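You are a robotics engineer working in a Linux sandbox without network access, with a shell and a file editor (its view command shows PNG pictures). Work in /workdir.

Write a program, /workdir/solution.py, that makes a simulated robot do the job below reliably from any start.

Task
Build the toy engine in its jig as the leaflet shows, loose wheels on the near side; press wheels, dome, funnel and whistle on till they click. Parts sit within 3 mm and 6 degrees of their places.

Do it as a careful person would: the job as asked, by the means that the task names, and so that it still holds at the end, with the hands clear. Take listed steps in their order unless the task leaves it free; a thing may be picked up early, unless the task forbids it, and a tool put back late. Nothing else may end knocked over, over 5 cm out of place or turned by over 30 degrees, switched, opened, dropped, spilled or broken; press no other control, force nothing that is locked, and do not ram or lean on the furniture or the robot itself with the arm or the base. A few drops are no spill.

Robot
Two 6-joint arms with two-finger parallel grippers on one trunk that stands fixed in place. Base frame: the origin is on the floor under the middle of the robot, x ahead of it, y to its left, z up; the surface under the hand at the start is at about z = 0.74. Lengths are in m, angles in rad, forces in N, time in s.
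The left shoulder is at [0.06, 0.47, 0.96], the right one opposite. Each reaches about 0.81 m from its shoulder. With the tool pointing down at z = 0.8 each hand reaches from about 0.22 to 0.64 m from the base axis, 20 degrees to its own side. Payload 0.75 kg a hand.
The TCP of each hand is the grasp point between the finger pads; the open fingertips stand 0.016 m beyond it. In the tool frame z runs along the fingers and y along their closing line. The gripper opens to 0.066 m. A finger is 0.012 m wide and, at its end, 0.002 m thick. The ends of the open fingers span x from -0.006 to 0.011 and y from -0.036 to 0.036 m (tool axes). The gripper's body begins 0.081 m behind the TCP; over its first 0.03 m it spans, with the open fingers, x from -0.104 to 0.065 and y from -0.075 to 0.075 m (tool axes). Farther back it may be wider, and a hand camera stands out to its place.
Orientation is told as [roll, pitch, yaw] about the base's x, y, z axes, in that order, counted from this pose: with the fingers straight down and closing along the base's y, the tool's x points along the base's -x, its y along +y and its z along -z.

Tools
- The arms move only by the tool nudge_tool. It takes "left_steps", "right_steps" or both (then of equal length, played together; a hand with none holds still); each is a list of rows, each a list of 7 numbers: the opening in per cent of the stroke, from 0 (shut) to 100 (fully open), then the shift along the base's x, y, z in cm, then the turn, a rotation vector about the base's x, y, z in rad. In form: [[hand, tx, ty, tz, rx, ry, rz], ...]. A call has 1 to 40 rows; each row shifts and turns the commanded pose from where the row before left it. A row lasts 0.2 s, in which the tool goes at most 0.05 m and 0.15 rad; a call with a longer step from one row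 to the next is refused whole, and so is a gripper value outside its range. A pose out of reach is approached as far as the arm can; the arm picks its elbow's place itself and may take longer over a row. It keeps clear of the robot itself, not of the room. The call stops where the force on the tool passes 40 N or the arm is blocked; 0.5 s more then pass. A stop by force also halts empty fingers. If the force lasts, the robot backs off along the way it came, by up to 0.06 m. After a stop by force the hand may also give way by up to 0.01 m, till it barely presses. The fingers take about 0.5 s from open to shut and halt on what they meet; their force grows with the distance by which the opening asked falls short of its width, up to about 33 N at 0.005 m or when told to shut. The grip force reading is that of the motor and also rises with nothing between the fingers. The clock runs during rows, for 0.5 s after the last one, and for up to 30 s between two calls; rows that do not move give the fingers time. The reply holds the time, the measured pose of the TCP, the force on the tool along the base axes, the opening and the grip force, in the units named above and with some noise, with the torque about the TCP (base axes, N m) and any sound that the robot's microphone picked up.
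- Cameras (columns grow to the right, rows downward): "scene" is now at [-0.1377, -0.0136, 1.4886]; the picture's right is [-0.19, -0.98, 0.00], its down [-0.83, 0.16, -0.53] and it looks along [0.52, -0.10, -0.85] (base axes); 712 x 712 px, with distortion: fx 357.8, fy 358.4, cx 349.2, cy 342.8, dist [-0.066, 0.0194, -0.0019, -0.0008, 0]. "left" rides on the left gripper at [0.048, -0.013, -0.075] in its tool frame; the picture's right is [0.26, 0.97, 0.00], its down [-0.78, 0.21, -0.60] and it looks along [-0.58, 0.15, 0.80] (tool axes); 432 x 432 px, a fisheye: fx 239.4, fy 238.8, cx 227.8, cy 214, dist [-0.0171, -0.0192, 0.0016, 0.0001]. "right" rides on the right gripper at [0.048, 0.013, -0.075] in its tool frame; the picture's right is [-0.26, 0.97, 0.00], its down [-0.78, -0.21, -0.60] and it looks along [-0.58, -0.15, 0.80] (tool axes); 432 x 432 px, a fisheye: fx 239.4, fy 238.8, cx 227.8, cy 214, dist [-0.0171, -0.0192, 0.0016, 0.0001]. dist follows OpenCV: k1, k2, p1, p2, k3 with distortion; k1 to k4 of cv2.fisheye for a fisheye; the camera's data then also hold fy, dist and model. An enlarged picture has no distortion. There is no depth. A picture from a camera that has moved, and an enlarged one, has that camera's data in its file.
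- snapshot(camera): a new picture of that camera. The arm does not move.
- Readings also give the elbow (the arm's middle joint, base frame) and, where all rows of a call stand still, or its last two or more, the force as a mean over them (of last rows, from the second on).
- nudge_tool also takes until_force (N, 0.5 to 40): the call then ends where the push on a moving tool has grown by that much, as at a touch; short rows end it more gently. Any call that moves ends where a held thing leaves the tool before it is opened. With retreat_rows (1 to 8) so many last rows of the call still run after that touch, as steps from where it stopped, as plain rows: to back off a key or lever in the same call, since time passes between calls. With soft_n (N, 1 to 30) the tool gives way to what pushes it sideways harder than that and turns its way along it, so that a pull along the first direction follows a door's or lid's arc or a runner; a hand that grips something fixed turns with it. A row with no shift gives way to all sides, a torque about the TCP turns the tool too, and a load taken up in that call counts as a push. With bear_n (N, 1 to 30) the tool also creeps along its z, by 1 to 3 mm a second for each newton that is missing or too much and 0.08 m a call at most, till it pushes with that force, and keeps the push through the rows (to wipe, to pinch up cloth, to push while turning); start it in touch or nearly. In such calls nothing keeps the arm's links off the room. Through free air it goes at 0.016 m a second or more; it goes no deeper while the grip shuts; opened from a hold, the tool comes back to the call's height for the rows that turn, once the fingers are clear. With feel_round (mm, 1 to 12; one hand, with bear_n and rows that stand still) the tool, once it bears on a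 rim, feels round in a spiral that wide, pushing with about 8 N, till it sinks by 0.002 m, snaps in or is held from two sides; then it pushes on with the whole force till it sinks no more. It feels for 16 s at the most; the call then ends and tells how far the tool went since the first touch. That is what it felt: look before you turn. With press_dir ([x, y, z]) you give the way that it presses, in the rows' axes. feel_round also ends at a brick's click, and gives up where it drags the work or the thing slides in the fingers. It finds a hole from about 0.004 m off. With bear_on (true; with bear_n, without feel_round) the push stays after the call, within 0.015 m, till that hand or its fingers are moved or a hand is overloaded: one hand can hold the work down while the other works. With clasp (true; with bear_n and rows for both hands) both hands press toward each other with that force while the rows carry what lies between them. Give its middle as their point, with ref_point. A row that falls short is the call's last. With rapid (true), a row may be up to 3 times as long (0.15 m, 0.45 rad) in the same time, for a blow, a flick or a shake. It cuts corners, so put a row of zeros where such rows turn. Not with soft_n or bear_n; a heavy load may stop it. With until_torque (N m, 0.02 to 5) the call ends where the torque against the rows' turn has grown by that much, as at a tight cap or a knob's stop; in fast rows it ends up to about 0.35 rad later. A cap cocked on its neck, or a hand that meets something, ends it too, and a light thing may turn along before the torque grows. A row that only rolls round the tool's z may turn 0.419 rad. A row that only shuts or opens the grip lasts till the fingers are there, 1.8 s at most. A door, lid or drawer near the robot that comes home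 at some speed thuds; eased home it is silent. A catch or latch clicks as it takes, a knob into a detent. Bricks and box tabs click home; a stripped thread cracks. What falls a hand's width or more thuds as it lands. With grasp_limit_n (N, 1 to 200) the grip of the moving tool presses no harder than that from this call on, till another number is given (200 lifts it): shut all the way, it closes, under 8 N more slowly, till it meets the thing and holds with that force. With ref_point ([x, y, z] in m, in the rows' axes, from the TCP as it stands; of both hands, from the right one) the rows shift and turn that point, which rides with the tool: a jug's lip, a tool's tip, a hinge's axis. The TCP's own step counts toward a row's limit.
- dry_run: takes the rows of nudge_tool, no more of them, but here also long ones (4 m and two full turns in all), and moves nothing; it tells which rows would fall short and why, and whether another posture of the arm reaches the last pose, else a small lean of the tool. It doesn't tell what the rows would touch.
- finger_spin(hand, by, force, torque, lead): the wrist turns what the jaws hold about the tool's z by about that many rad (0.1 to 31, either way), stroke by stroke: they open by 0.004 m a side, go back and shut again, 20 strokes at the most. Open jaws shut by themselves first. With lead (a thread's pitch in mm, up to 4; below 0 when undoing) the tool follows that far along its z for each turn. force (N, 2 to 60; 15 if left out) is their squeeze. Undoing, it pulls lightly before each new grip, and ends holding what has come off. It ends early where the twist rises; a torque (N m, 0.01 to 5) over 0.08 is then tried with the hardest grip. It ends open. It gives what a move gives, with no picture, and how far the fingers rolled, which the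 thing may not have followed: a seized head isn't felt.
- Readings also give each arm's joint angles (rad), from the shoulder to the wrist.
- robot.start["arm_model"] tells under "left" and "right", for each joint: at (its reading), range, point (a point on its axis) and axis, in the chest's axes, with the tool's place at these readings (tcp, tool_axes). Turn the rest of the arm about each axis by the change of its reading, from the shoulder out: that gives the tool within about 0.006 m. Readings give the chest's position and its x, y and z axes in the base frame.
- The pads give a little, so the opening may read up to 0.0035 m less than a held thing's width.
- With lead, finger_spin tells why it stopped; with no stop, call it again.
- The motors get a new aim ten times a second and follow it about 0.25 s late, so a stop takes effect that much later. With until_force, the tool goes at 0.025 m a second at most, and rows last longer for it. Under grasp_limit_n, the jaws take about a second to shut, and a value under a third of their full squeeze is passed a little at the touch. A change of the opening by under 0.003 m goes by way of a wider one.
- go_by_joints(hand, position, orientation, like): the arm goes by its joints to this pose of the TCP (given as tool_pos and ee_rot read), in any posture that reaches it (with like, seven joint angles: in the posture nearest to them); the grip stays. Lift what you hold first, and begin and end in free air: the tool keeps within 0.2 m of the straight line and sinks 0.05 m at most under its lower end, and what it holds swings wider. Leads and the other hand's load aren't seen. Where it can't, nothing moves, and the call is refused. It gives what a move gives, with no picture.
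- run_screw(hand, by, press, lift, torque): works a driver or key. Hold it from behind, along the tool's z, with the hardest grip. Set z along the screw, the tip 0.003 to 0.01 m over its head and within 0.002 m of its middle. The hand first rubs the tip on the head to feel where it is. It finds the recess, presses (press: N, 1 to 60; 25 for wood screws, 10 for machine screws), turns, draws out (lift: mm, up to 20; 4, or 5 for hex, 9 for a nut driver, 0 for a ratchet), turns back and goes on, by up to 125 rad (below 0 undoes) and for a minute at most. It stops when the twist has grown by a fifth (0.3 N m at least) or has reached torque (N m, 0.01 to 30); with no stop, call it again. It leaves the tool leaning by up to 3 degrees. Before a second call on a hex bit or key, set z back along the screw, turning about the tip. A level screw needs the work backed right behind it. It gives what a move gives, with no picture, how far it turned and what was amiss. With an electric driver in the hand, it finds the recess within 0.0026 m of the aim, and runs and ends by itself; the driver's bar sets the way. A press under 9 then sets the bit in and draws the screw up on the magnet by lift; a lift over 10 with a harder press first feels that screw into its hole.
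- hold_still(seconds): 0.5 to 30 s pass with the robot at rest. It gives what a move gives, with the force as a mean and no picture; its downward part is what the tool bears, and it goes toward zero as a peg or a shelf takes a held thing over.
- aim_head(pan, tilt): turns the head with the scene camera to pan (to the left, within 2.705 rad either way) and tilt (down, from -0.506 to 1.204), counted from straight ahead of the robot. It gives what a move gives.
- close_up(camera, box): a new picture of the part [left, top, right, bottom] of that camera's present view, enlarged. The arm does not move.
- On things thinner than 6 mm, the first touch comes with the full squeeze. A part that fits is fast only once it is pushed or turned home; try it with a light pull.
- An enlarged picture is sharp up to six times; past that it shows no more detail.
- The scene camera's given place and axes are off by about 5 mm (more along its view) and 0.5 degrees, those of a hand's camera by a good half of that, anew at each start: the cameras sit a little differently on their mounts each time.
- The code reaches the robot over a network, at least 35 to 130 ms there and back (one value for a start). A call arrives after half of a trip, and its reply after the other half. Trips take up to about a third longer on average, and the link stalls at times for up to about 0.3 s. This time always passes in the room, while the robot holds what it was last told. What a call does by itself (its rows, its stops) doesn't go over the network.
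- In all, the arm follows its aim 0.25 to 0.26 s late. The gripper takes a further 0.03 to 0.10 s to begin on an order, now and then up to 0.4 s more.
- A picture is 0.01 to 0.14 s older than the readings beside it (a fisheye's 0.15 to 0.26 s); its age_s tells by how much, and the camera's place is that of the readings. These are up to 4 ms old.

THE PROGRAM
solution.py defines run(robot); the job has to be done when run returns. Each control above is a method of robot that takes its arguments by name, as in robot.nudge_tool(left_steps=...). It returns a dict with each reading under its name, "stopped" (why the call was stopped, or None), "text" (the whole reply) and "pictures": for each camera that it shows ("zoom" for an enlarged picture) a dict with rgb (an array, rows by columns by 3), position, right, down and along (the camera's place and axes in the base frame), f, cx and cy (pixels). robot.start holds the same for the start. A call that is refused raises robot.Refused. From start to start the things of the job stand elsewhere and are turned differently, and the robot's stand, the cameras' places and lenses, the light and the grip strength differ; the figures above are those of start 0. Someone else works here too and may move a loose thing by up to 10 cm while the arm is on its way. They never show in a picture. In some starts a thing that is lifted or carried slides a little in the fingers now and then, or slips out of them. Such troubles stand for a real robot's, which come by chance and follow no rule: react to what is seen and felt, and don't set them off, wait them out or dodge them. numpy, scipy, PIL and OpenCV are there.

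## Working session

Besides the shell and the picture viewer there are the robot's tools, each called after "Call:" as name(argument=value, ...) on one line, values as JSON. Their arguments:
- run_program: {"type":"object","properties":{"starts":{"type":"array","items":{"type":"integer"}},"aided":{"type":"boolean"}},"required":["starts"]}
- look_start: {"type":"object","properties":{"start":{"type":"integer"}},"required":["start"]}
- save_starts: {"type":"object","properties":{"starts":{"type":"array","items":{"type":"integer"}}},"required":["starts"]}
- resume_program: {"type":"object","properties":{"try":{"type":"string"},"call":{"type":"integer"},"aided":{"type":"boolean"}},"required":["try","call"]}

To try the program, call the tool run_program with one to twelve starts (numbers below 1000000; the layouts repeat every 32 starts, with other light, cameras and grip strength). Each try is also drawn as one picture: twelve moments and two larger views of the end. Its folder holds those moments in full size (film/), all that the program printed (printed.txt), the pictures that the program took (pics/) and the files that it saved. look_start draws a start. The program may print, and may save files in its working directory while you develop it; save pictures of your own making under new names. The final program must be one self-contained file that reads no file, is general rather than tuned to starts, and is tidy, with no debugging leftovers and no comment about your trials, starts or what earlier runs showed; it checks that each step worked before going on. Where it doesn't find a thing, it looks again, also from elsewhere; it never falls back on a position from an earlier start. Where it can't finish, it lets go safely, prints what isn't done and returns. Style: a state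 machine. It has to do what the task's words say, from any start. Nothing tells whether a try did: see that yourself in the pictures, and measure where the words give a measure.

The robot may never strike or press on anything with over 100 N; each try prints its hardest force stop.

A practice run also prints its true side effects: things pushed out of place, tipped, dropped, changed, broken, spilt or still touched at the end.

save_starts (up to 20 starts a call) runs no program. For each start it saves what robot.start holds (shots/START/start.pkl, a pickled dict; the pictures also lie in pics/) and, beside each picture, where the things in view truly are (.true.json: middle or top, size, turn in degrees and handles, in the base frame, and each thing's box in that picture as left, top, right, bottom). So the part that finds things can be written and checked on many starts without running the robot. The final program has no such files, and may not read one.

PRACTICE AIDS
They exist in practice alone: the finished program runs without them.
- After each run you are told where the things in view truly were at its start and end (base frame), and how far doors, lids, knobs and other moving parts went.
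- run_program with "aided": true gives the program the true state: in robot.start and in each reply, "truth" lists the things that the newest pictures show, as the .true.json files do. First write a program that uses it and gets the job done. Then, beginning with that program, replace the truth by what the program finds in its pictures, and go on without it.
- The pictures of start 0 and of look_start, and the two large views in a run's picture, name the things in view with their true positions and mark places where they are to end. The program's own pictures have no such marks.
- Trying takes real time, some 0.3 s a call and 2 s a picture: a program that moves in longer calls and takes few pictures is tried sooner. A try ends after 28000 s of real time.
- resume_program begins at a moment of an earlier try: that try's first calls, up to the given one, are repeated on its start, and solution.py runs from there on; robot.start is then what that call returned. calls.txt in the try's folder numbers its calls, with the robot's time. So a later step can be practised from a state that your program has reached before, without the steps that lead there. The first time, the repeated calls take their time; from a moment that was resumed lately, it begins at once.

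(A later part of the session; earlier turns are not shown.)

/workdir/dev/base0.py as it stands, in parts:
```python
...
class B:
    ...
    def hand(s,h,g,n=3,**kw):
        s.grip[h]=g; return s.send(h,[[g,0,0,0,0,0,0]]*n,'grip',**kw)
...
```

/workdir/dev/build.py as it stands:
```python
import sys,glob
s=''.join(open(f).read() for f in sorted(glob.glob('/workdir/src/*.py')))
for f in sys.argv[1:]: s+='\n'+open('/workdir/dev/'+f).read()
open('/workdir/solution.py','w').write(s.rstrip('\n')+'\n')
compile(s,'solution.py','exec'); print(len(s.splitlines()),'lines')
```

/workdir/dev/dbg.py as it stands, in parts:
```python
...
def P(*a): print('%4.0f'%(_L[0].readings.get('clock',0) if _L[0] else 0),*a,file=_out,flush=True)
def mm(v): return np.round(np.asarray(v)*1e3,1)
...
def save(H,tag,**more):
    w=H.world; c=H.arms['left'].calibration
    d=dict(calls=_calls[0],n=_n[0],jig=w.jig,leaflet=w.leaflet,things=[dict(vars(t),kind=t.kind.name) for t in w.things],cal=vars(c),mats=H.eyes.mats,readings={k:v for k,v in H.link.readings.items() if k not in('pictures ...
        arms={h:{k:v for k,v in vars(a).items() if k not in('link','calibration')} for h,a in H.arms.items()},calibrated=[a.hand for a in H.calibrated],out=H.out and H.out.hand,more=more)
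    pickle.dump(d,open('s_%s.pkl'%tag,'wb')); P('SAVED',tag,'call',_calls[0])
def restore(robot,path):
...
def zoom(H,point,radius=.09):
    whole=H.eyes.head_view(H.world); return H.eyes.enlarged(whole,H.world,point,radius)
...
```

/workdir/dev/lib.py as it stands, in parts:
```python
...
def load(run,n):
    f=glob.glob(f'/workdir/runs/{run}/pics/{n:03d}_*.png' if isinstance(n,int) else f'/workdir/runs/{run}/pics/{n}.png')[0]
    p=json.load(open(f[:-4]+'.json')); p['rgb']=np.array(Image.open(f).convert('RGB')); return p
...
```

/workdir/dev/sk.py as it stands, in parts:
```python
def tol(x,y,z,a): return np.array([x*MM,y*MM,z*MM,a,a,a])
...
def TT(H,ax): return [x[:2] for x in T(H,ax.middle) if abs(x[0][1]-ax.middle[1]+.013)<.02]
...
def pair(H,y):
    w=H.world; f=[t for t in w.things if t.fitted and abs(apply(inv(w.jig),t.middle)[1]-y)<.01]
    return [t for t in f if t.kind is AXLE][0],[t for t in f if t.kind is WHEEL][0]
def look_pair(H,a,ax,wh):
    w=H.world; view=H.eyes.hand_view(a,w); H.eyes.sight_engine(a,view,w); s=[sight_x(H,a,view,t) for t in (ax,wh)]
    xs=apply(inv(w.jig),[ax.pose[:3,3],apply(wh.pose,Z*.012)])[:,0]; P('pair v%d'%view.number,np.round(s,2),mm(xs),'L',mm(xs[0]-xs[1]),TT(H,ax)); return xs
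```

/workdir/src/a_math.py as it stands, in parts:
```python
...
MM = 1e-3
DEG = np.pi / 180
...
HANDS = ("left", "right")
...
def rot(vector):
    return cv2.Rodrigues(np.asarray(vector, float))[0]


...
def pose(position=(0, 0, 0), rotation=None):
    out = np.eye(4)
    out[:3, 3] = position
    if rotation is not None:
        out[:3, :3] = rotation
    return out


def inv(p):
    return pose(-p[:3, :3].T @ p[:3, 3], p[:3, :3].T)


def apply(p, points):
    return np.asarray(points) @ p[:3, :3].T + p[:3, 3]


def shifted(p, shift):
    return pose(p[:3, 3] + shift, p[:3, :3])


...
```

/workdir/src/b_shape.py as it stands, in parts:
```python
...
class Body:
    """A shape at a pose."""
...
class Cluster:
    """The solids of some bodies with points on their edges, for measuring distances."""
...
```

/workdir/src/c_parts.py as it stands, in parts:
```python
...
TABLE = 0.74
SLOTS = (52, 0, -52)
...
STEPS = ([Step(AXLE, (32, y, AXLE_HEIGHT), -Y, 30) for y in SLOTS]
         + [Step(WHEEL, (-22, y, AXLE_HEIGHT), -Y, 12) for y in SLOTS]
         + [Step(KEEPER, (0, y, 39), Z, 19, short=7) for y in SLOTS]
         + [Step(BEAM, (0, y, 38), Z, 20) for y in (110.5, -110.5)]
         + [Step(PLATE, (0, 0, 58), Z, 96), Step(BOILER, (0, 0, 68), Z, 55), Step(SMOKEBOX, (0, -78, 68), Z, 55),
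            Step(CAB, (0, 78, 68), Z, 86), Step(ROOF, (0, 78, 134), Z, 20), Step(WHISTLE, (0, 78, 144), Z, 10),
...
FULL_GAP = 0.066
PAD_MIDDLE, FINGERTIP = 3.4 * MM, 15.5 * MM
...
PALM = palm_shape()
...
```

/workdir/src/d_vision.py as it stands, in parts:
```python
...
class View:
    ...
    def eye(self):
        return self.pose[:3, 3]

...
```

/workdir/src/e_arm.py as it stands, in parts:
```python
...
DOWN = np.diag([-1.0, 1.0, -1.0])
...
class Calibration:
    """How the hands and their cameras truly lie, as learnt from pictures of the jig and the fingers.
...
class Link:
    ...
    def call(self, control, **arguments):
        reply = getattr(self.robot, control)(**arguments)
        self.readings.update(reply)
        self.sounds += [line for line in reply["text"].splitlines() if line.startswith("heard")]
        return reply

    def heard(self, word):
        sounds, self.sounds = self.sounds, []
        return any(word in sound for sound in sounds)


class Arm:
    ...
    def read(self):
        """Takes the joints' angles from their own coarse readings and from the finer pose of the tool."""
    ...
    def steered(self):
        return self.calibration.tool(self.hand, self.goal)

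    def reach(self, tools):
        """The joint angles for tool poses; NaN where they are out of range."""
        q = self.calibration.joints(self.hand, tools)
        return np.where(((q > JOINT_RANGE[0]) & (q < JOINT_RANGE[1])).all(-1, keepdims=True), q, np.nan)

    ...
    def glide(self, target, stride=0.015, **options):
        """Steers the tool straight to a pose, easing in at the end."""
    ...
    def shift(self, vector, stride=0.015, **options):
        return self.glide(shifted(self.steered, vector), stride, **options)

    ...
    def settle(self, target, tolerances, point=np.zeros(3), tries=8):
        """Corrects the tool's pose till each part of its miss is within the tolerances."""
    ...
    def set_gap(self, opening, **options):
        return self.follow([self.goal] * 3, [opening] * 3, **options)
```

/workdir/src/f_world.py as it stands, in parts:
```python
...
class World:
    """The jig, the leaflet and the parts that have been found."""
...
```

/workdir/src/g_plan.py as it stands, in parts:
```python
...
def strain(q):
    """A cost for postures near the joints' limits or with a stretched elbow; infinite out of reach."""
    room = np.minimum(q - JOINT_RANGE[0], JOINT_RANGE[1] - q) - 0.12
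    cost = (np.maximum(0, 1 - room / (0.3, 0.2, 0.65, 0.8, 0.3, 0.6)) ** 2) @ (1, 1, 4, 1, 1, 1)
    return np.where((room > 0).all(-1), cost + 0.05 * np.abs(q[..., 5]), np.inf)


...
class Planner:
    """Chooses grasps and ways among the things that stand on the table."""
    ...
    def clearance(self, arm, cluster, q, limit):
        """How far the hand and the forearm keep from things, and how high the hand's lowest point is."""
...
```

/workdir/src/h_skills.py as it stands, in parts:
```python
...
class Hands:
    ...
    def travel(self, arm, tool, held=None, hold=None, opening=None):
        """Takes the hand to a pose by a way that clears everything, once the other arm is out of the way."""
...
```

Call:
resume_program(try="025_start5", call=196, aided=true)

```text
start 5: the program ran to its end; ended at 310 s after 50 calls; force stops 0; side effects: en wheel2 is still touched; en axle3 is still touched; picture: runs/026_start5/film.png
truly, at the start (base frame, m): wheeled axle middle [0.278, 0.414, 0.773], turned -28.0 degrees; walnut keeper middle [0.596, 0.196, 0.749], turned 84.0 degrees; wheeled axle middle [0.232, 0.303, 0.773], turned -97.0 degrees; walnut keeper middle [0.347, 0.292, 0.749], turned 25.0 degrees; wheeled axle middle [0.498, 0.184, 0.773], turned 42.0 degrees; walnut keeper middle [0.247, 0.163, 0.749], turned -153.0 degrees; yellow buffer beam middle [0.595, 0.28, 0.75], turned 6.0 degrees; yellow buffer beam middle [0.255, 0.096, 0.75], turned -30.0 degrees; walnut footplate middle [0.34, 0.071, 0.745], turned -83.0 degrees; green boiler middle [0.58, -0.105, 0.762], turned -90.0 degrees; black smokebox middle [0.313, -0.252, 0.762], turned -66.0 degrees; blue cab middle [0.429, -0.333, 0.773], turned -97.0 degrees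; white cab roof middle [0.565, 0.077, 0.745], turned 39.0 degrees; loose red wheel middle [0.422, 0.281, 0.746], turned -44.0 degrees; loose red wheel middle [0.397, 0.362, 0.746], turned 59.0 degrees; loose red wheel middle [0.257, 0.495, 0.746], turned 179.0 degrees
truly, at the end (base frame, m): wheeled axle middle [0.491, 0.101, 0.773], turned -12.0 degrees; wheeled axle middle [0.431, 0.049, 0.776], turned -84.0 degrees; walnut keeper middle [0.347, 0.292, 0.749], turned 25.0 degrees; wheeled axle middle [0.433, -0.003, 0.777], turned -81.0 degrees; walnut keeper middle [0.247, 0.163, 0.749], turned -153.0 degrees; yellow buffer beam middle [0.255, 0.096, 0.75], turned -30.0 degrees; walnut footplate middle [0.34, 0.071, 0.745], turned -83.0 degrees; green boiler middle [0.58, -0.105, 0.762], turned -90.0 degrees; black smokebox middle [0.313, -0.252, 0.762], turned -66.0 degrees; blue cab middle [0.429, -0.333, 0.773], turned -97.0 degrees; white cab roof middle [0.565, 0.077, 0.745], turned 39.0 degrees; loose red wheel middle [0.422, 0.281, 0.746], turned -44.0 degrees; loose red wheel middle [0.404, -0.002, 0.784], turned 87.0 degrees; loose red wheel middle [0.257, 0.495, 0.746], turned 179.0 degrees; yellow dome middle [0.249, -0.358, 0.752], turned 157.0 degrees; black funnel middle [0.391, -0.158, 0.762], turned -73.0 degrees
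```

```bash
cd /workdir && cut -c1-220 runs/026_start5/o.txt | head -90
```

```text
 273 [(np.float64(6.08), np.int64(-5), 1, np.float64(-1.9)), (np.float64(7.05), np.int64(-10), -1, np.float64(-3.5)), (np.float64(7.83), np.int64(-15), -1, np.float64(-4.3)), (np.float64(8.01), np.int64(-20), -1, np.floa
 280 pair v38 [0.89 1.  ] [ 35.3 -32.9] L 68.2 [([0.432, -0.003, 0.773], 90), ([0.403, -0.003, 0.772], 90)]
 289 pair v39 [0.9 0. ] [ 35.  -32.9] L 68.0 [([0.432, -0.003, 0.773], 90), ([0.403, -0.002, 0.772], 90)]
 291 [ -0.4  -1.8 -19.1  -8.  -10.    1.8] lag [-0.3 -0.8 -1.7] gap 66.3 [3.1, -4.1, 7.9] [([0.433, -0.003, 0.774], 84), ([0.404, -0.002, 0.777], 88)]
 292 [ -0.9  -1.1 -18.8  -3.1  -6.2   2.7] lag [ 0.2 -1.4 -0.1] gap 66.3 [6.5, -6.8, 6.6] [([0.433, -0.003, 0.775], 83), ([0.404, -0.002, 0.778], 86)]
 292 [ -1.3  -1.  -18.7  -2.   -5.    2.5] lag [ 0.5 -1.5  1.8] gap 66.3 [2.8, -3.3, 6.7] [([0.433, -0.003, 0.775], 83), ([0.404, -0.002, 0.778], 86)]
 293 [ -1.6  -0.6 -17.9   0.6  -2.6   2.2] lag [ 0.8 -1.8  3. ] gap 66.3 [4.1, -5.0, 9.3] [([0.433, -0.003, 0.775], 82), ([0.405, -0.002, 0.779], 85)]
 294 [ -1.9  -0.5 -17.6   1.8  -1.5   1.9] lag [ 1.1 -2.   4.7] gap 66.3 [2.8, -2.7, 7.7] [([0.434, -0.003, 0.775], 81), ([0.405, -0.002, 0.78], 84)]
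 295 [ -2.2  -0.3 -17.7   3.2  -0.4   1.7] lag [ 1.3 -2.2  6.8] gap 66.3 [-0.1, -0.4, 7.9] [([0.434, -0.003, 0.775], 81), ([0.405, -0.002, 0.78], 84)]
 296 [ -2.3   0.3 -17.7   5.3   0.9   1.7] lag [ 1.4 -2.7  8.7] gap 66.3 [-1.4, 2.1, 9.8] [([0.434, -0.003, 0.775], 81), ([0.405, -0.002, 0.78], 84)]
 297 [ -2.8   1.  -17.3   8.3   3.6   1.6] lag [ 1.9 -3.4 10.3] gap 66.3 [-0.3, -0.7, 9.3] [([0.434, -0.003, 0.776], 80), ([0.405, -0.002, 0.781], 84)]
 298 [ -2.8   1.6 -17.1  10.5   5.8   3.5] lag [ 1.9 -3.9 12.1] gap 66.3 [0.3, -1.2, 12.7] [([0.434, -0.003, 0.776], 79), ([0.406, -0.002, 0.781], 83)]
 299 closed 61.9 6.8
 300 pair v40 [0.43 0.  ] [ 38.4 -32.9] L 71.3 [([0.433, -0.003, 0.776], 78), ([0.406, -0.003, 0.782], 82)]
 303 open 65.6
 304 #233 nudge_tool left hand out of reach, approached as far as the arm can: row 1 (row 1: the arm is stretched; short by 0.028 m and 0.035 rad)
 304 [ -0.2   3.2 -17.8  13.4   0.7  18.7] [([0.433, -0.003, 0.777], 77), ([0.404, -0.002, 0.784], 83)]
 305 #235 nudge_tool left hand out of reach, approached as far as the arm can: row 1 (row 1: the arm is stretched; short by 0.006 m and 0.0 rad)
 305 [ -0.2   3.2 -17.8  13.4   0.7  18.7] [([0.433, -0.003, 0.777], 77), ([0.404, -0.002, 0.784], 83)]
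 306 #237 nudge_tool left hand out of reach, approached as far as the arm can: row 1 (row 1: the arm is stretched; short by 0.006 m and 0.0 rad)
 306 [ -0.2   3.2 -17.8  13.4   0.7  18.7] [([0.433, -0.003, 0.777], 77), ([0.404, -0.002, 0.784], 83)]
 306 #239 nudge_tool left hand out of reach, approached as far as the arm can: row 1 (row 1: the arm is stretched; short by 0.006 m and 0.0 rad)
 306 [ -0.2   3.2 -17.8  13.4   0.7  18.7] [([0.433, -0.003, 0.777], 77), ([0.404, -0.002, 0.784], 83)]
 307 #241 nudge_tool left hand out of reach, approached as far as the arm can: row 1 (row 1: the arm is stretched; short by 0.006 m and 0.0 rad)
 307 [ -0.2   3.2 -17.8  13.4   0.7  18.7] [([0.433, -0.003, 0.777], 77), ([0.404, -0.002, 0.784], 83)]
 308 #243 nudge_tool left hand out of reach, approached as far as the arm can: row 1 (row 1: the arm is stretched; short by 0.006 m and 0.0 rad)
 308 [ -0.2   3.2 -17.9  13.4   0.7  18.7] [([0.433, -0.003, 0.777], 77), ([0.404, -0.002, 0.784], 84)]
 310 pair v41 [0.61 0.  ] [ 37.7 -32.9] L 70.7 [([0.433, -0.003, 0.777], 77), ([0.404, -0.002, 0.784], 84)]
```

```bash
cd /workdir && cat > tmp/t.py <<'E'
exec(open('/workdir/dev/lib.py').read())
class A(Arm):
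    def __init__(s,h): s.hand=h; s.calibration=Calibration(np.array([.48,0,.78]))
arms={h:A(h) for h in HANDS}
for jx,jy in [(.481,-.197),(.535,0),(.433,.052),(.54,-.04),(.44,-.15),(.48,0),(.48,.1),(.43,-.11),(.55,.05),(.55,-.1),(.5,.2),(.42,-.2)]:
    w=World(pose((jx,jy,TABLE))); pl=Planner(w,arms); row=''
    for y in SLOTS:
        out=[]
        for a in arms.values():
          for roll in (21,25):
            for lean in np.arange(-50,51,5):
              for side in (1,-1):
                R=rot(X*lean*DEG)@rot(Y*-roll*DEG)@rot(Z*side*np.pi/2)@DOWN
                far=np.array([PAD_MIDDLE,np.sign(R[0,1])*.0325,FINGERTIP])
                tool=w.jig@pose(np.array([.026,y*MM,.033])+rot(X*lean*DEG)@Z*.022-R@far,R); q=a.reach(tool)
                if np.isfinite(strain(q)):
                    room,h=pl.clearance(a,Cluster([Body(PALM,np.eye(4))]),q,.012); out.append((float(strain(q))+(lean/45)**2+3*(1-room/.012)**3+(roll-21)/8,a.hand[0],roll,lean,side,room*1e3,q[2]))
        out.sort(); row+=' | %.1f %s r%d l%3d s%2d room %4.1f q2 %.2f'%out[0] if out else ' | none'
    print(jx,jy,row)
E
python3 tmp/t.py; python3 - <<'E'
import json,glob,pickle
for st in range(16):
    try: d=pickle.load(open(f'/workdir/shots/{st}/start.pkl','rb')); print(st,d['head pan, tilt'],end='; ')
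    except Exception as e: print(st,e)
E
```

```text
0.481 -0.197  | 0.6 r r21 l 10 s 1 room  6.2 q2 1.67 | 0.0 r r21 l  0 s 1 room 12.0 q2 1.72 | 0.0 r r21 l -5 s 1 room 12.0 q2 1.81
0.535 0  | 1.9 l r25 l  5 s-1 room 10.5 q2 0.77 | 0.6 r r21 l 20 s-1 room 11.4 q2 1.00 | 0.1 r r21 l 10 s 1 room 11.1 q2 1.06
0.433 0.052  | 0.3 l r21 l  5 s-1 room  6.6 q2 1.48 | 0.0 l r21 l  0 s-1 room 12.0 q2 1.32 | 0.0 l r21 l -5 s-1 room 12.0 q2 1.13
0.54 -0.04  | 0.9 r r21 l 25 s 1 room  6.6 q2 0.96 | 0.3 r r21 l 15 s-1 room 11.5 q2 1.10 | 0.0 r r21 l  5 s 1 room 12.0 q2 1.14
0.44 -0.15  | 0.5 r r21 l 10 s 1 room  6.2 q2 1.65 | 0.0 r r21 l  0 s 1 room 12.0 q2 1.71 | 0.0 r r21 l -5 s 1 room 12.0 q2 1.82
0.48 0  | 0.4 l r21 l  5 s-1 room  6.6 q2 1.02 | 0.4 l r21 l-15 s-1 room  6.6 q2 1.15 | 0.0 r r21 l  0 s 1 room 12.0 q2 1.13
0.48 0.1  | 0.3 l r21 l  5 s-1 room  6.6 q2 1.51 | 0.0 l r21 l  0 s-1 room 12.0 q2 1.37 | 0.0 l r21 l  0 s-1 room 12.0 q2 1.11
0.43 -0.11  | 0.4 r r21 l 10 s 1 room  6.2 q2 1.53 | 0.0 r r21 l  0 s 1 room 12.0 q2 1.59 | 0.0 r r21 l  0 s 1 room 12.0 q2 1.78
0.55 0.05  | 0.6 l r21 l  5 s-1 room  6.6 q2 0.93 | 0.3 l r21 l-15 s 1 room 12.0 q2 1.09 | 0.6 r r21 l 25 s 1 room 12.0 q2 0.99
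0.55 -0.1  | 0.5 r r21 l 15 s 1 room  6.4 q2 1.05 | 0.1 r r21 l  0 s 1 room 12.0 q2 1.03 | 0.0 r r21 l  0 s 1 room 12.0 q2 1.27
0.5 0.2  | 0.3 l r21 l  5 s-1 room  6.6 q2 1.75 | 0.0 l r21 l  0 s-1 room 12.0 q2 1.66 | 0.0 l r21 l  0 s-1 room 12.0 q2 1.48
0.42 -0.2  | 0.9 r r21 l 10 s 1 room  6.2 q2 1.89 | 0.0 r r21 l -5 s 1 room 12.0 q2 1.88 | 0.1 r r21 l-10 s 1 room 12.0 q2 1.98
0 [-0.194, 1.016]; 1 [0.028, 1.021]; 2 [-0.007, 0.874]; 3 [-0.15, 0.895]; 4 [-0.188, 0.888]; 5 [0.183, 0.937]; 6 [0.019, 0.867]; 7 [0.157, 0.812]; 8 [-0.154, 0.85]; 9 [-0.047, 0.974]; 10 [-0.093, 0.806]; 11 [0.175, 0.857]; 12 [0.068, 1.014]; 13 [-0.141, 0.997]; 14 [-0.199, 0.888]; 15 [-0.005, 1.033]; 
```

```bash
cd /workdir && cat >> dev/sk.py <<'E'
def rolled(H,a,y,roll=21*DEG):
    w=H.world; out=[]; pl=Planner(w,H.arms)
    for lean in np.arange(-30,31,5):
        for side in (1,-1):
            R=rot(X*lean*DEG)@rot(Y*-roll)@rot(Z*side*np.pi/2)@DOWN
            far=np.array([PAD_MIDDLE,np.sign(R[0,1])*.0329,FINGERTIP])
            tool=w.jig@pose(np.array([0,y,.033])+rot(X*lean*DEG)@Z*.022-R@far,R); q=a.reach(shifted(tool,X*.027))
            if np.isfinite(strain(q)):
                room,h=pl.clearance(a,Cluster([Body(PALM,np.eye(4))]),q,.012); out.append((float(strain(q))+(lean/45)**2+3*(1-room/.012)**3,int(lean),side,float(round(room*1e3,1)),tool,far))
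    out.sort(key=lambda r:r[0]); P([(round(float(o[0]),2),)+o[1:4] for o in out[:2]]); return out[0][4:]
E
cat > dev/e19.py <<'E'
def run(robot):
    link,arms,eyes,world,H,m=restore(robot,'/workdir/runs/025_start5/s_on0.pkl'); a=arms['left']; y=-.052
    ax,wh=pair(H,y); ax.pose=world.jig@pose(X*.003)@STEPS[2].place
    tool,far=rolled(H,a,y)
    H.travel(a,shifted(tool,X*.02+Z*.055),opening=FULL_GAP); xs=look_pair(H,a,ax,wh)
    a.glide(shifted(tool,X*(xs[0]-.012)+Z*.025)); a.glide(shifted(tool,X*(xs[0]-.010)+Z*.006))
    t=shifted(tool,X*(xs[0]-.0075)); a.settle(shifted(t,Z*.002),tol(.5,1,.5,.01),far); xs=look_pair(H,a,ax,wh); save(H,'hover')
    def show(tag):
        link.call('snapshot',camera='left'); s=np.array([1,-1,1]); g=np.array([1,a.gap/.0658,1])
        P(tag,'far',mm(apply(inv(world.jig)@a.tool,far*g)),'near',mm(apply(inv(world.jig)@a.tool,far*g*s)),'lag',mm(a.tool[:3,3]-a.steered[:3,3]),'gap',mm(a.gap),link.readings['left_gripper_force'],link.readings['left_force'],TT(H,ax))
    show('start')
    for n in range(3): a.shift(-Z*.0013-X*.0012); show('drag')
    for n in range(3): a.shift(-Z*.002); show('press')
    for g in (.062,.058,.054,.050):
        a.set_gap(g); show('close')
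        if link.heard('snap'): break
    zoom(H,ax.middle,.06)
    a.set_gap(FULL_GAP); show('open')
    a.shift(Z*.012); show('up'); a.shift(Z*.03); look_pair(H,a,ax,wh)
E
python3 dev/build.py dbg.py sk.py e19.py
```

```text
1749 lines
```

Call:
resume_program(try="025_start5", call=196, aided=true)

```text
start 5: the program ran to its end; ended at 312 s after 45 calls; force stops 0; side effects: none; picture: runs/027_start5/film.png
truly, at the start (base frame, m): wheeled axle middle [0.278, 0.414, 0.773], turned -28.0 degrees; walnut keeper middle [0.596, 0.196, 0.749], turned 84.0 degrees; wheeled axle middle [0.232, 0.303, 0.773], turned -97.0 degrees; walnut keeper middle [0.347, 0.292, 0.749], turned 25.0 degrees; wheeled axle middle [0.498, 0.184, 0.773], turned 42.0 degrees; walnut keeper middle [0.247, 0.163, 0.749], turned -153.0 degrees; yellow buffer beam middle [0.595, 0.28, 0.75], turned 6.0 degrees; yellow buffer beam middle [0.255, 0.096, 0.75], turned -30.0 degrees; walnut footplate middle [0.34, 0.071, 0.745], turned -83.0 degrees; green boiler middle [0.58, -0.105, 0.762], turned -90.0 degrees; black smokebox middle [0.313, -0.252, 0.762], turned -66.0 degrees; blue cab middle [0.429, -0.333, 0.773], turned -97.0 degrees; white cab roof middle [0.565, 0.077, 0.745], turned 39.0 degrees; loose red wheel middle [0.422, 0.281, 0.746], turned -44.0 degrees; loose red wheel middle [0.397, 0.362, 0.746], turned 59.0 degrees; loose red wheel middle [0.257, 0.495, 0.746], turned 179.0 degrees
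truly, at the end (base frame, m): wheeled axle middle [0.49, 0.1, 0.773], turned -11.0 degrees; walnut keeper middle [0.596, 0.196, 0.749], turned 84.0 degrees; wheeled axle middle [0.486, 0.049, 0.773], turned -57.0 degrees; walnut keeper middle [0.347, 0.292, 0.749], turned 25.0 degrees; wheeled axle middle [0.438, -0.003, 0.773], turned -89.0 degrees; walnut keeper middle [0.247, 0.163, 0.749], turned -153.0 degrees; yellow buffer beam middle [0.255, 0.096, 0.75], turned -30.0 degrees; walnut footplate middle [0.34, 0.071, 0.745], turned -83.0 degrees; green boiler middle [0.58, -0.105, 0.762], turned -90.0 degrees; black smokebox middle [0.313, -0.252, 0.762], turned -66.0 degrees; blue cab middle [0.429, -0.333, 0.773], turned -97.0 degrees; white cab roof middle [0.565, 0.077, 0.745], turned 39.0 degrees; loose red wheel middle [0.422, 0.281, 0.746], turned -44.0 degrees; loose red wheel middle [0.404, -0.003, 0.772], turned 91.0 degrees; loose red wheel middle [0.257, 0.495, 0.746], turned 179.0 degrees; yellow dome middle [0.249, -0.358, 0.752], turned 157.0 degrees
```

```bash
cd /workdir && cut -c1-220 runs/027_start5/o.txt | head -90
```

```text
 273 [(0.03, -5, -1, 12.0), (0.07, -10, -1, 10.8)]
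 279 pair v38 [0.   0.88] [ 35.  -33.1] L 68.1 [([0.432, -0.003, 0.773], 90), ([0.403, -0.003, 0.772], 90)]
 290 pair v39 [0.   0.74] [ 35.  -32.9] L 67.9 [([0.432, -0.003, 0.773], 90), ([0.404, -0.003, 0.772], 90)]
 290 SAVED hover call 211
 290 start far [ 26.5 -49.6  54.8] near [-35.6 -51.5  31.4] lag [-1.3  0.1 -0.5] gap 66.3 0.1 [1.0, -1.4, 2.7] [([0.432, -0.003, 0.773], 90), ([0.404, -0.003, 0.773], 90)]
 291 drag far [ 26.5 -49.5  54.6] near [-35.6 -51.4  31.2] lag [-0.1  0.2  0.6] gap 66.3 0.1 [2.5, -0.6, 2.5] [([0.432, -0.003, 0.773], 90), ([0.404, -0.003, 0.773], 90)]
 292 drag far [ 27.6 -49.3  54.4] near [-34.3 -51.4  30.6] lag [2.2 0.4 1.5] gap 66.3 0.0 [3.0, -2.4, 2.9] [([0.432, -0.003, 0.773], 88), ([0.403, -0.003, 0.774], 89)]
 293 drag far [ 28. -49.  54.] near [-33.9 -51.2  30.1] lag [3.8 0.6 2.4] gap 66.3 0.1 [2.6, -2.5, 4.3] [([0.432, -0.003, 0.774], 87), ([0.403, -0.003, 0.775], 89)]
 294 press far [ 28.1 -49.5  53.9] near [-33.7 -51.7  30. ] lag [3.9 0.1 4.2] gap 66.3 0.1 [1.8, -0.9, 3.7] [([0.432, -0.003, 0.774], 86), ([0.403, -0.003, 0.776], 88)]
 295 press far [ 27.9 -49.7  53.7] near [-33.9 -51.9  29.8] lag [ 3.7 -0.1  6.1] gap 66.3 0.1 [0.6, 1.6, 5.2] [([0.432, -0.003, 0.774], 86), ([0.403, -0.004, 0.776], 88)]
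 296 press far [ 28.3 -50.2  53.8] near [-33.4 -52.6  29.7] lag [ 4.1 -0.6  8. ] gap 66.3 0.0 [0.7, 0.4, 7.7] [([0.432, -0.003, 0.774], 85), ([0.403, -0.004, 0.776], 89)]
 297 close far [ 27.6 -50.4  53.6] near [-32.4 -52.6  29.8] lag [ 4.2 -0.7  7.9] gap 64.6 7.6 [-0.1, 0.0, 8.6] [([0.432, -0.003, 0.774], 85), ([0.404, -0.004, 0.777], 90)]
 299 close far [ 21.5 -52.   49.7] near [-32.6 -54.   28.7] lag [ 1.1 -2.2  5.5] gap 58.0 1.3 [0.9, 0.2, 4.4] [([0.434, -0.003, 0.774], 92), ([0.404, -0.003, 0.772], 92)]
 300 close far [ 21.4 -52.2  49.5] near [-32.3 -54.1  28.7] lag [ 1.3 -2.3  5.4] gap 57.6 11.9 [-0.6, 0.3, 7.7] [([0.433, -0.003, 0.774], 92), ([0.404, -0.003, 0.772], 92)]
 306 close far [ 21.3 -52.2  49.7] near [-31.9 -54.   29. ] lag [ 1.3 -2.2  5.7] gap 57.1 29.8 [-0.3, 1.5, 8.9] [([0.434, -0.003, 0.774], 93), ([0.404, -0.003, 0.772], 93)]
 309 open far [ 25.4 -52.3  51.5] near [-35.9 -54.3  27.6] lag [ 1.4 -2.4  5.9] gap 65.9 0.1 [0.9, -2.6, -0.6] [([0.438, -0.003, 0.773], 90), ([0.404, -0.003, 0.772], 92)]
 310 up far [ 26.1 -54.6  67.7] near [-35.6 -56.3  44.5] lag [ 2.1 -4.7 10.4] gap 65.9 0.1 [1.7, -1.5, -4.0] [([0.438, -0.003, 0.773], 90), ([0.404, -0.003, 0.772], 92)]
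 312 pair v40 [0.   0.85] [ 35. -33.] L 68.0 [([0.438, -0.003, 0.773], 90), ([0.404, -0.003, 0.772], 92)]
```

```bash
cd /workdir && cat > dev/e19.py <<'E'
def run(robot):
    link,arms,eyes,world,H,m=restore(robot,'/workdir/runs/027_start5/s_hover.pkl'); a=arms['left']; y=-.052
    ax,wh=pair(H,y); xs=[.035,-.033]
    tool,far=rolled(H,a,y,17*DEG)
    t=shifted(tool,X*(xs[0]-.0065)); a.glide(shifted(t,Z*.005-X*.001)); a.settle(shifted(t,Z*.002),tol(.5,1,.5,.01),far)
    def tip(): return apply(inv(world.jig)@a.tool,far*np.array([1,a.gap/.0658,1]))
    def show(tag):
        link.call('snapshot',camera='left'); s=np.array([1,-1,1]); g=np.array([1,a.gap/.0658,1])
        P(tag,'far',mm(tip()),'near',mm(apply(inv(world.jig)@a.tool,far*g*s)),'lag',mm(a.tool[:3,3]-a.steered[:3,3]),'gap',mm(a.gap),link.readings['left_gripper_force'],link.readings['left_force'],TT(H,ax))
    show('start'); goal=tip()
    for n in range(8):
        e=(goal-tip())*(1,1,0); a.shift(-Z*.0015+e*1.0-X*.0007*(n>0)); show('press')
    save(H,'pressed')
    for f in (5,8,11,14):
        a.set_gap(.058,grasp_limit_n=f); show('close %d'%f)
        if link.heard('snap') or a.gap<.061: break
    a.shift(Z*.008); show('relax')
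    a.set_gap(FULL_GAP,grasp_limit_n=200); show('open')
    a.shift(Z*.012); show('up'); a.shift(Z*.03); look_pair(H,a,ax,wh)
E
python3 dev/build.py dbg.py sk.py e19.py
```

```text
1749 lines
```

Call:
resume_program(try="027_start5", call=211, aided=true)

```text
start 5: the program ran to its end; ended at 309 s after 33 calls; force stops 0; side effects: none; picture: runs/028_start5/film.png
truly, at the start (base frame, m): wheeled axle middle [0.278, 0.414, 0.773], turned -28.0 degrees; walnut keeper middle [0.596, 0.196, 0.749], turned 84.0 degrees; wheeled axle middle [0.232, 0.303, 0.773], turned -97.0 degrees; walnut keeper middle [0.347, 0.292, 0.749], turned 25.0 degrees; wheeled axle middle [0.498, 0.184, 0.773], turned 42.0 degrees; walnut keeper middle [0.247, 0.163, 0.749], turned -153.0 degrees; yellow buffer beam middle [0.595, 0.28, 0.75], turned 6.0 degrees; yellow buffer beam middle [0.255, 0.096, 0.75], turned -30.0 degrees; walnut footplate middle [0.34, 0.071, 0.745], turned -83.0 degrees; green boiler middle [0.58, -0.105, 0.762], turned -90.0 degrees; black smokebox middle [0.313, -0.252, 0.762], turned -66.0 degrees; blue cab middle [0.429, -0.333, 0.773], turned -97.0 degrees; white cab roof middle [0.565, 0.077, 0.745], turned 39.0 degrees; loose red wheel middle [0.422, 0.281, 0.746], turned -44.0 degrees; loose red wheel middle [0.397, 0.362, 0.746], turned 59.0 degrees; loose red wheel middle [0.257, 0.495, 0.746], turned 179.0 degrees
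truly, at the end (base frame, m): wheeled axle middle [0.492, 0.102, 0.773], turned -9.0 degrees; walnut keeper middle [0.596, 0.196, 0.749], turned 84.0 degrees; wheeled axle middle [0.43, 0.049, 0.775], turned -85.0 degrees; walnut keeper middle [0.347, 0.292, 0.749], turned 25.0 degrees; wheeled axle middle [0.433, -0.003, 0.773], turned -91.0 degrees; walnut keeper middle [0.247, 0.163, 0.749], turned -153.0 degrees; yellow buffer beam middle [0.255, 0.096, 0.75], turned -30.0 degrees; walnut footplate middle [0.34, 0.071, 0.745], turned -83.0 degrees; green boiler middle [0.58, -0.105, 0.762], turned -90.0 degrees; black smokebox middle [0.313, -0.252, 0.762], turned -66.0 degrees; blue cab middle [0.429, -0.333, 0.773], turned -97.0 degrees; white cab roof middle [0.565, 0.077, 0.745], turned 39.0 degrees; loose red wheel middle [0.422, 0.281, 0.746], turned -44.0 degrees; loose red wheel middle [0.403, -0.002, 0.772], turned 89.0 degrees; loose red wheel middle [0.257, 0.495, 0.746], turned 179.0 degrees; yellow dome middle [0.249, -0.358, 0.752], turned 157.0 degrees
```

```bash
cd /workdir && cut -c1-220 runs/028_start5/o.txt | head -90
```

```text
 290 [(0.04, -5, -1, 12.0), (0.07, -10, -1, 11.2)]
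 294 start far [ 29.  -50.3  56.6] near [-34.3 -52.3  37.3] lag [ 0.8 -1.6  2. ] gap 66.2 0.0 [-0.9, 2.0, 1.6] [([0.432, -0.003, 0.773], 90), ([0.403, -0.003, 0.772], 90)]
 295 press far [ 27.7 -50.9  55.7] near [-35.6 -52.8  36.5] lag [-0.6 -2.1  2.5] gap 66.2 0.0 [-4.0, 6.4, 1.1] [([0.432, -0.003, 0.773], 90), ([0.403, -0.003, 0.772], 90)]
 296 press far [ 28.6 -50.3  54.7] near [-34.7 -52.2  35.3] lag [-0.3 -2.1  2.9] gap 66.2 0.1 [-0.5, 1.8, 2.5] [([0.432, -0.003, 0.773], 88), ([0.403, -0.003, 0.774], 89)]
 297 press far [ 29.2 -49.6  54.1] near [-34.1 -51.4  34.7] lag [ 0.4 -1.6  3.8] gap 66.2 0.1 [0.4, -0.4, 3.3] [([0.432, -0.003, 0.774], 87), ([0.403, -0.003, 0.775], 89)]
 298 press far [ 29.8 -49.3  53.8] near [-33.5 -51.1  34.3] lag [ 1.9 -0.6  5. ] gap 66.2 0.1 [0.6, -0.3, 3.9] [([0.432, -0.003, 0.774], 86), ([0.403, -0.003, 0.776], 88)]
 299 press far [ 29.8 -49.6  53.6] near [-33.4 -51.3  34. ] lag [3.4 0.1 6.3] gap 66.2 0.1 [0.2, 2.2, 4.9] [([0.432, -0.003, 0.774], 85), ([0.403, -0.003, 0.776], 88)]
 300 press far [ 29.8 -50.2  53.5] near [-33.4 -52.2  33.9] lag [4.9 0.1 7.6] gap 66.2 0.0 [1.3, 0.3, 6.3] [([0.432, -0.003, 0.774], 85), ([0.403, -0.003, 0.777], 88)]
 300 press far [ 30.1 -50.6  53.4] near [-33.  -52.6  33.5] lag [ 6.7 -0.2  9.1] gap 66.2 0.9 [1.9, -1.9, 8.0] [([0.432, -0.003, 0.774], 85), ([0.403, -0.003, 0.777], 89)]
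 301 press far [ 29.6 -50.2  53.7] near [-33.4 -52.4  33.6] lag [ 8.1 -0.2 10.7] gap 66.2 0.2 [4.8, -5.1, 2.0] [([0.432, -0.003, 0.774], 85), ([0.403, -0.003, 0.777], 88)]
 301 SAVED pressed call 233
 303 close 5 far [ 19.2 -53.1  51.6] near [-35.9 -54.9  34.6] lag [ 1.7 -2.8 10.2] gap 57.7 0.7 [3.8, -6.1, -0.8] [([0.433, -0.003, 0.773], 90), ([0.403, -0.002, 0.772], 90)]
 304 relax far [ 17.5 -51.1  51.9] near [-37.8 -52.4  35.4] lag [ 0.  -0.8  2.8] gap 57.7 0.1 [1.3, -1.1, -3.7] [([0.433, -0.003, 0.773], 90), ([0.403, -0.002, 0.772], 91)]
 305 open far [ 20.6 -51.8  53.8] near [-42.6 -53.3  34.9] lag [-0.7 -1.6  3.5] gap 66.0 0.0 [0.8, -0.4, -3.3] [([0.433, -0.003, 0.773], 90), ([0.403, -0.002, 0.772], 90)]
 306 up far [ 20.6 -51.   62.3] near [-42.6 -52.7  43.5] lag [-0.8 -1.   0. ] gap 66.0 0.0 [0.7, -1.8, -3.5] [([0.433, -0.003, 0.773], 90), ([0.403, -0.002, 0.772], 90)]
 309 pair v40 [0.   0.87] [ 35.  -33.2] L 68.2 [([0.433, -0.003, 0.773], 90), ([0.403, -0.002, 0.772], 90)]
```

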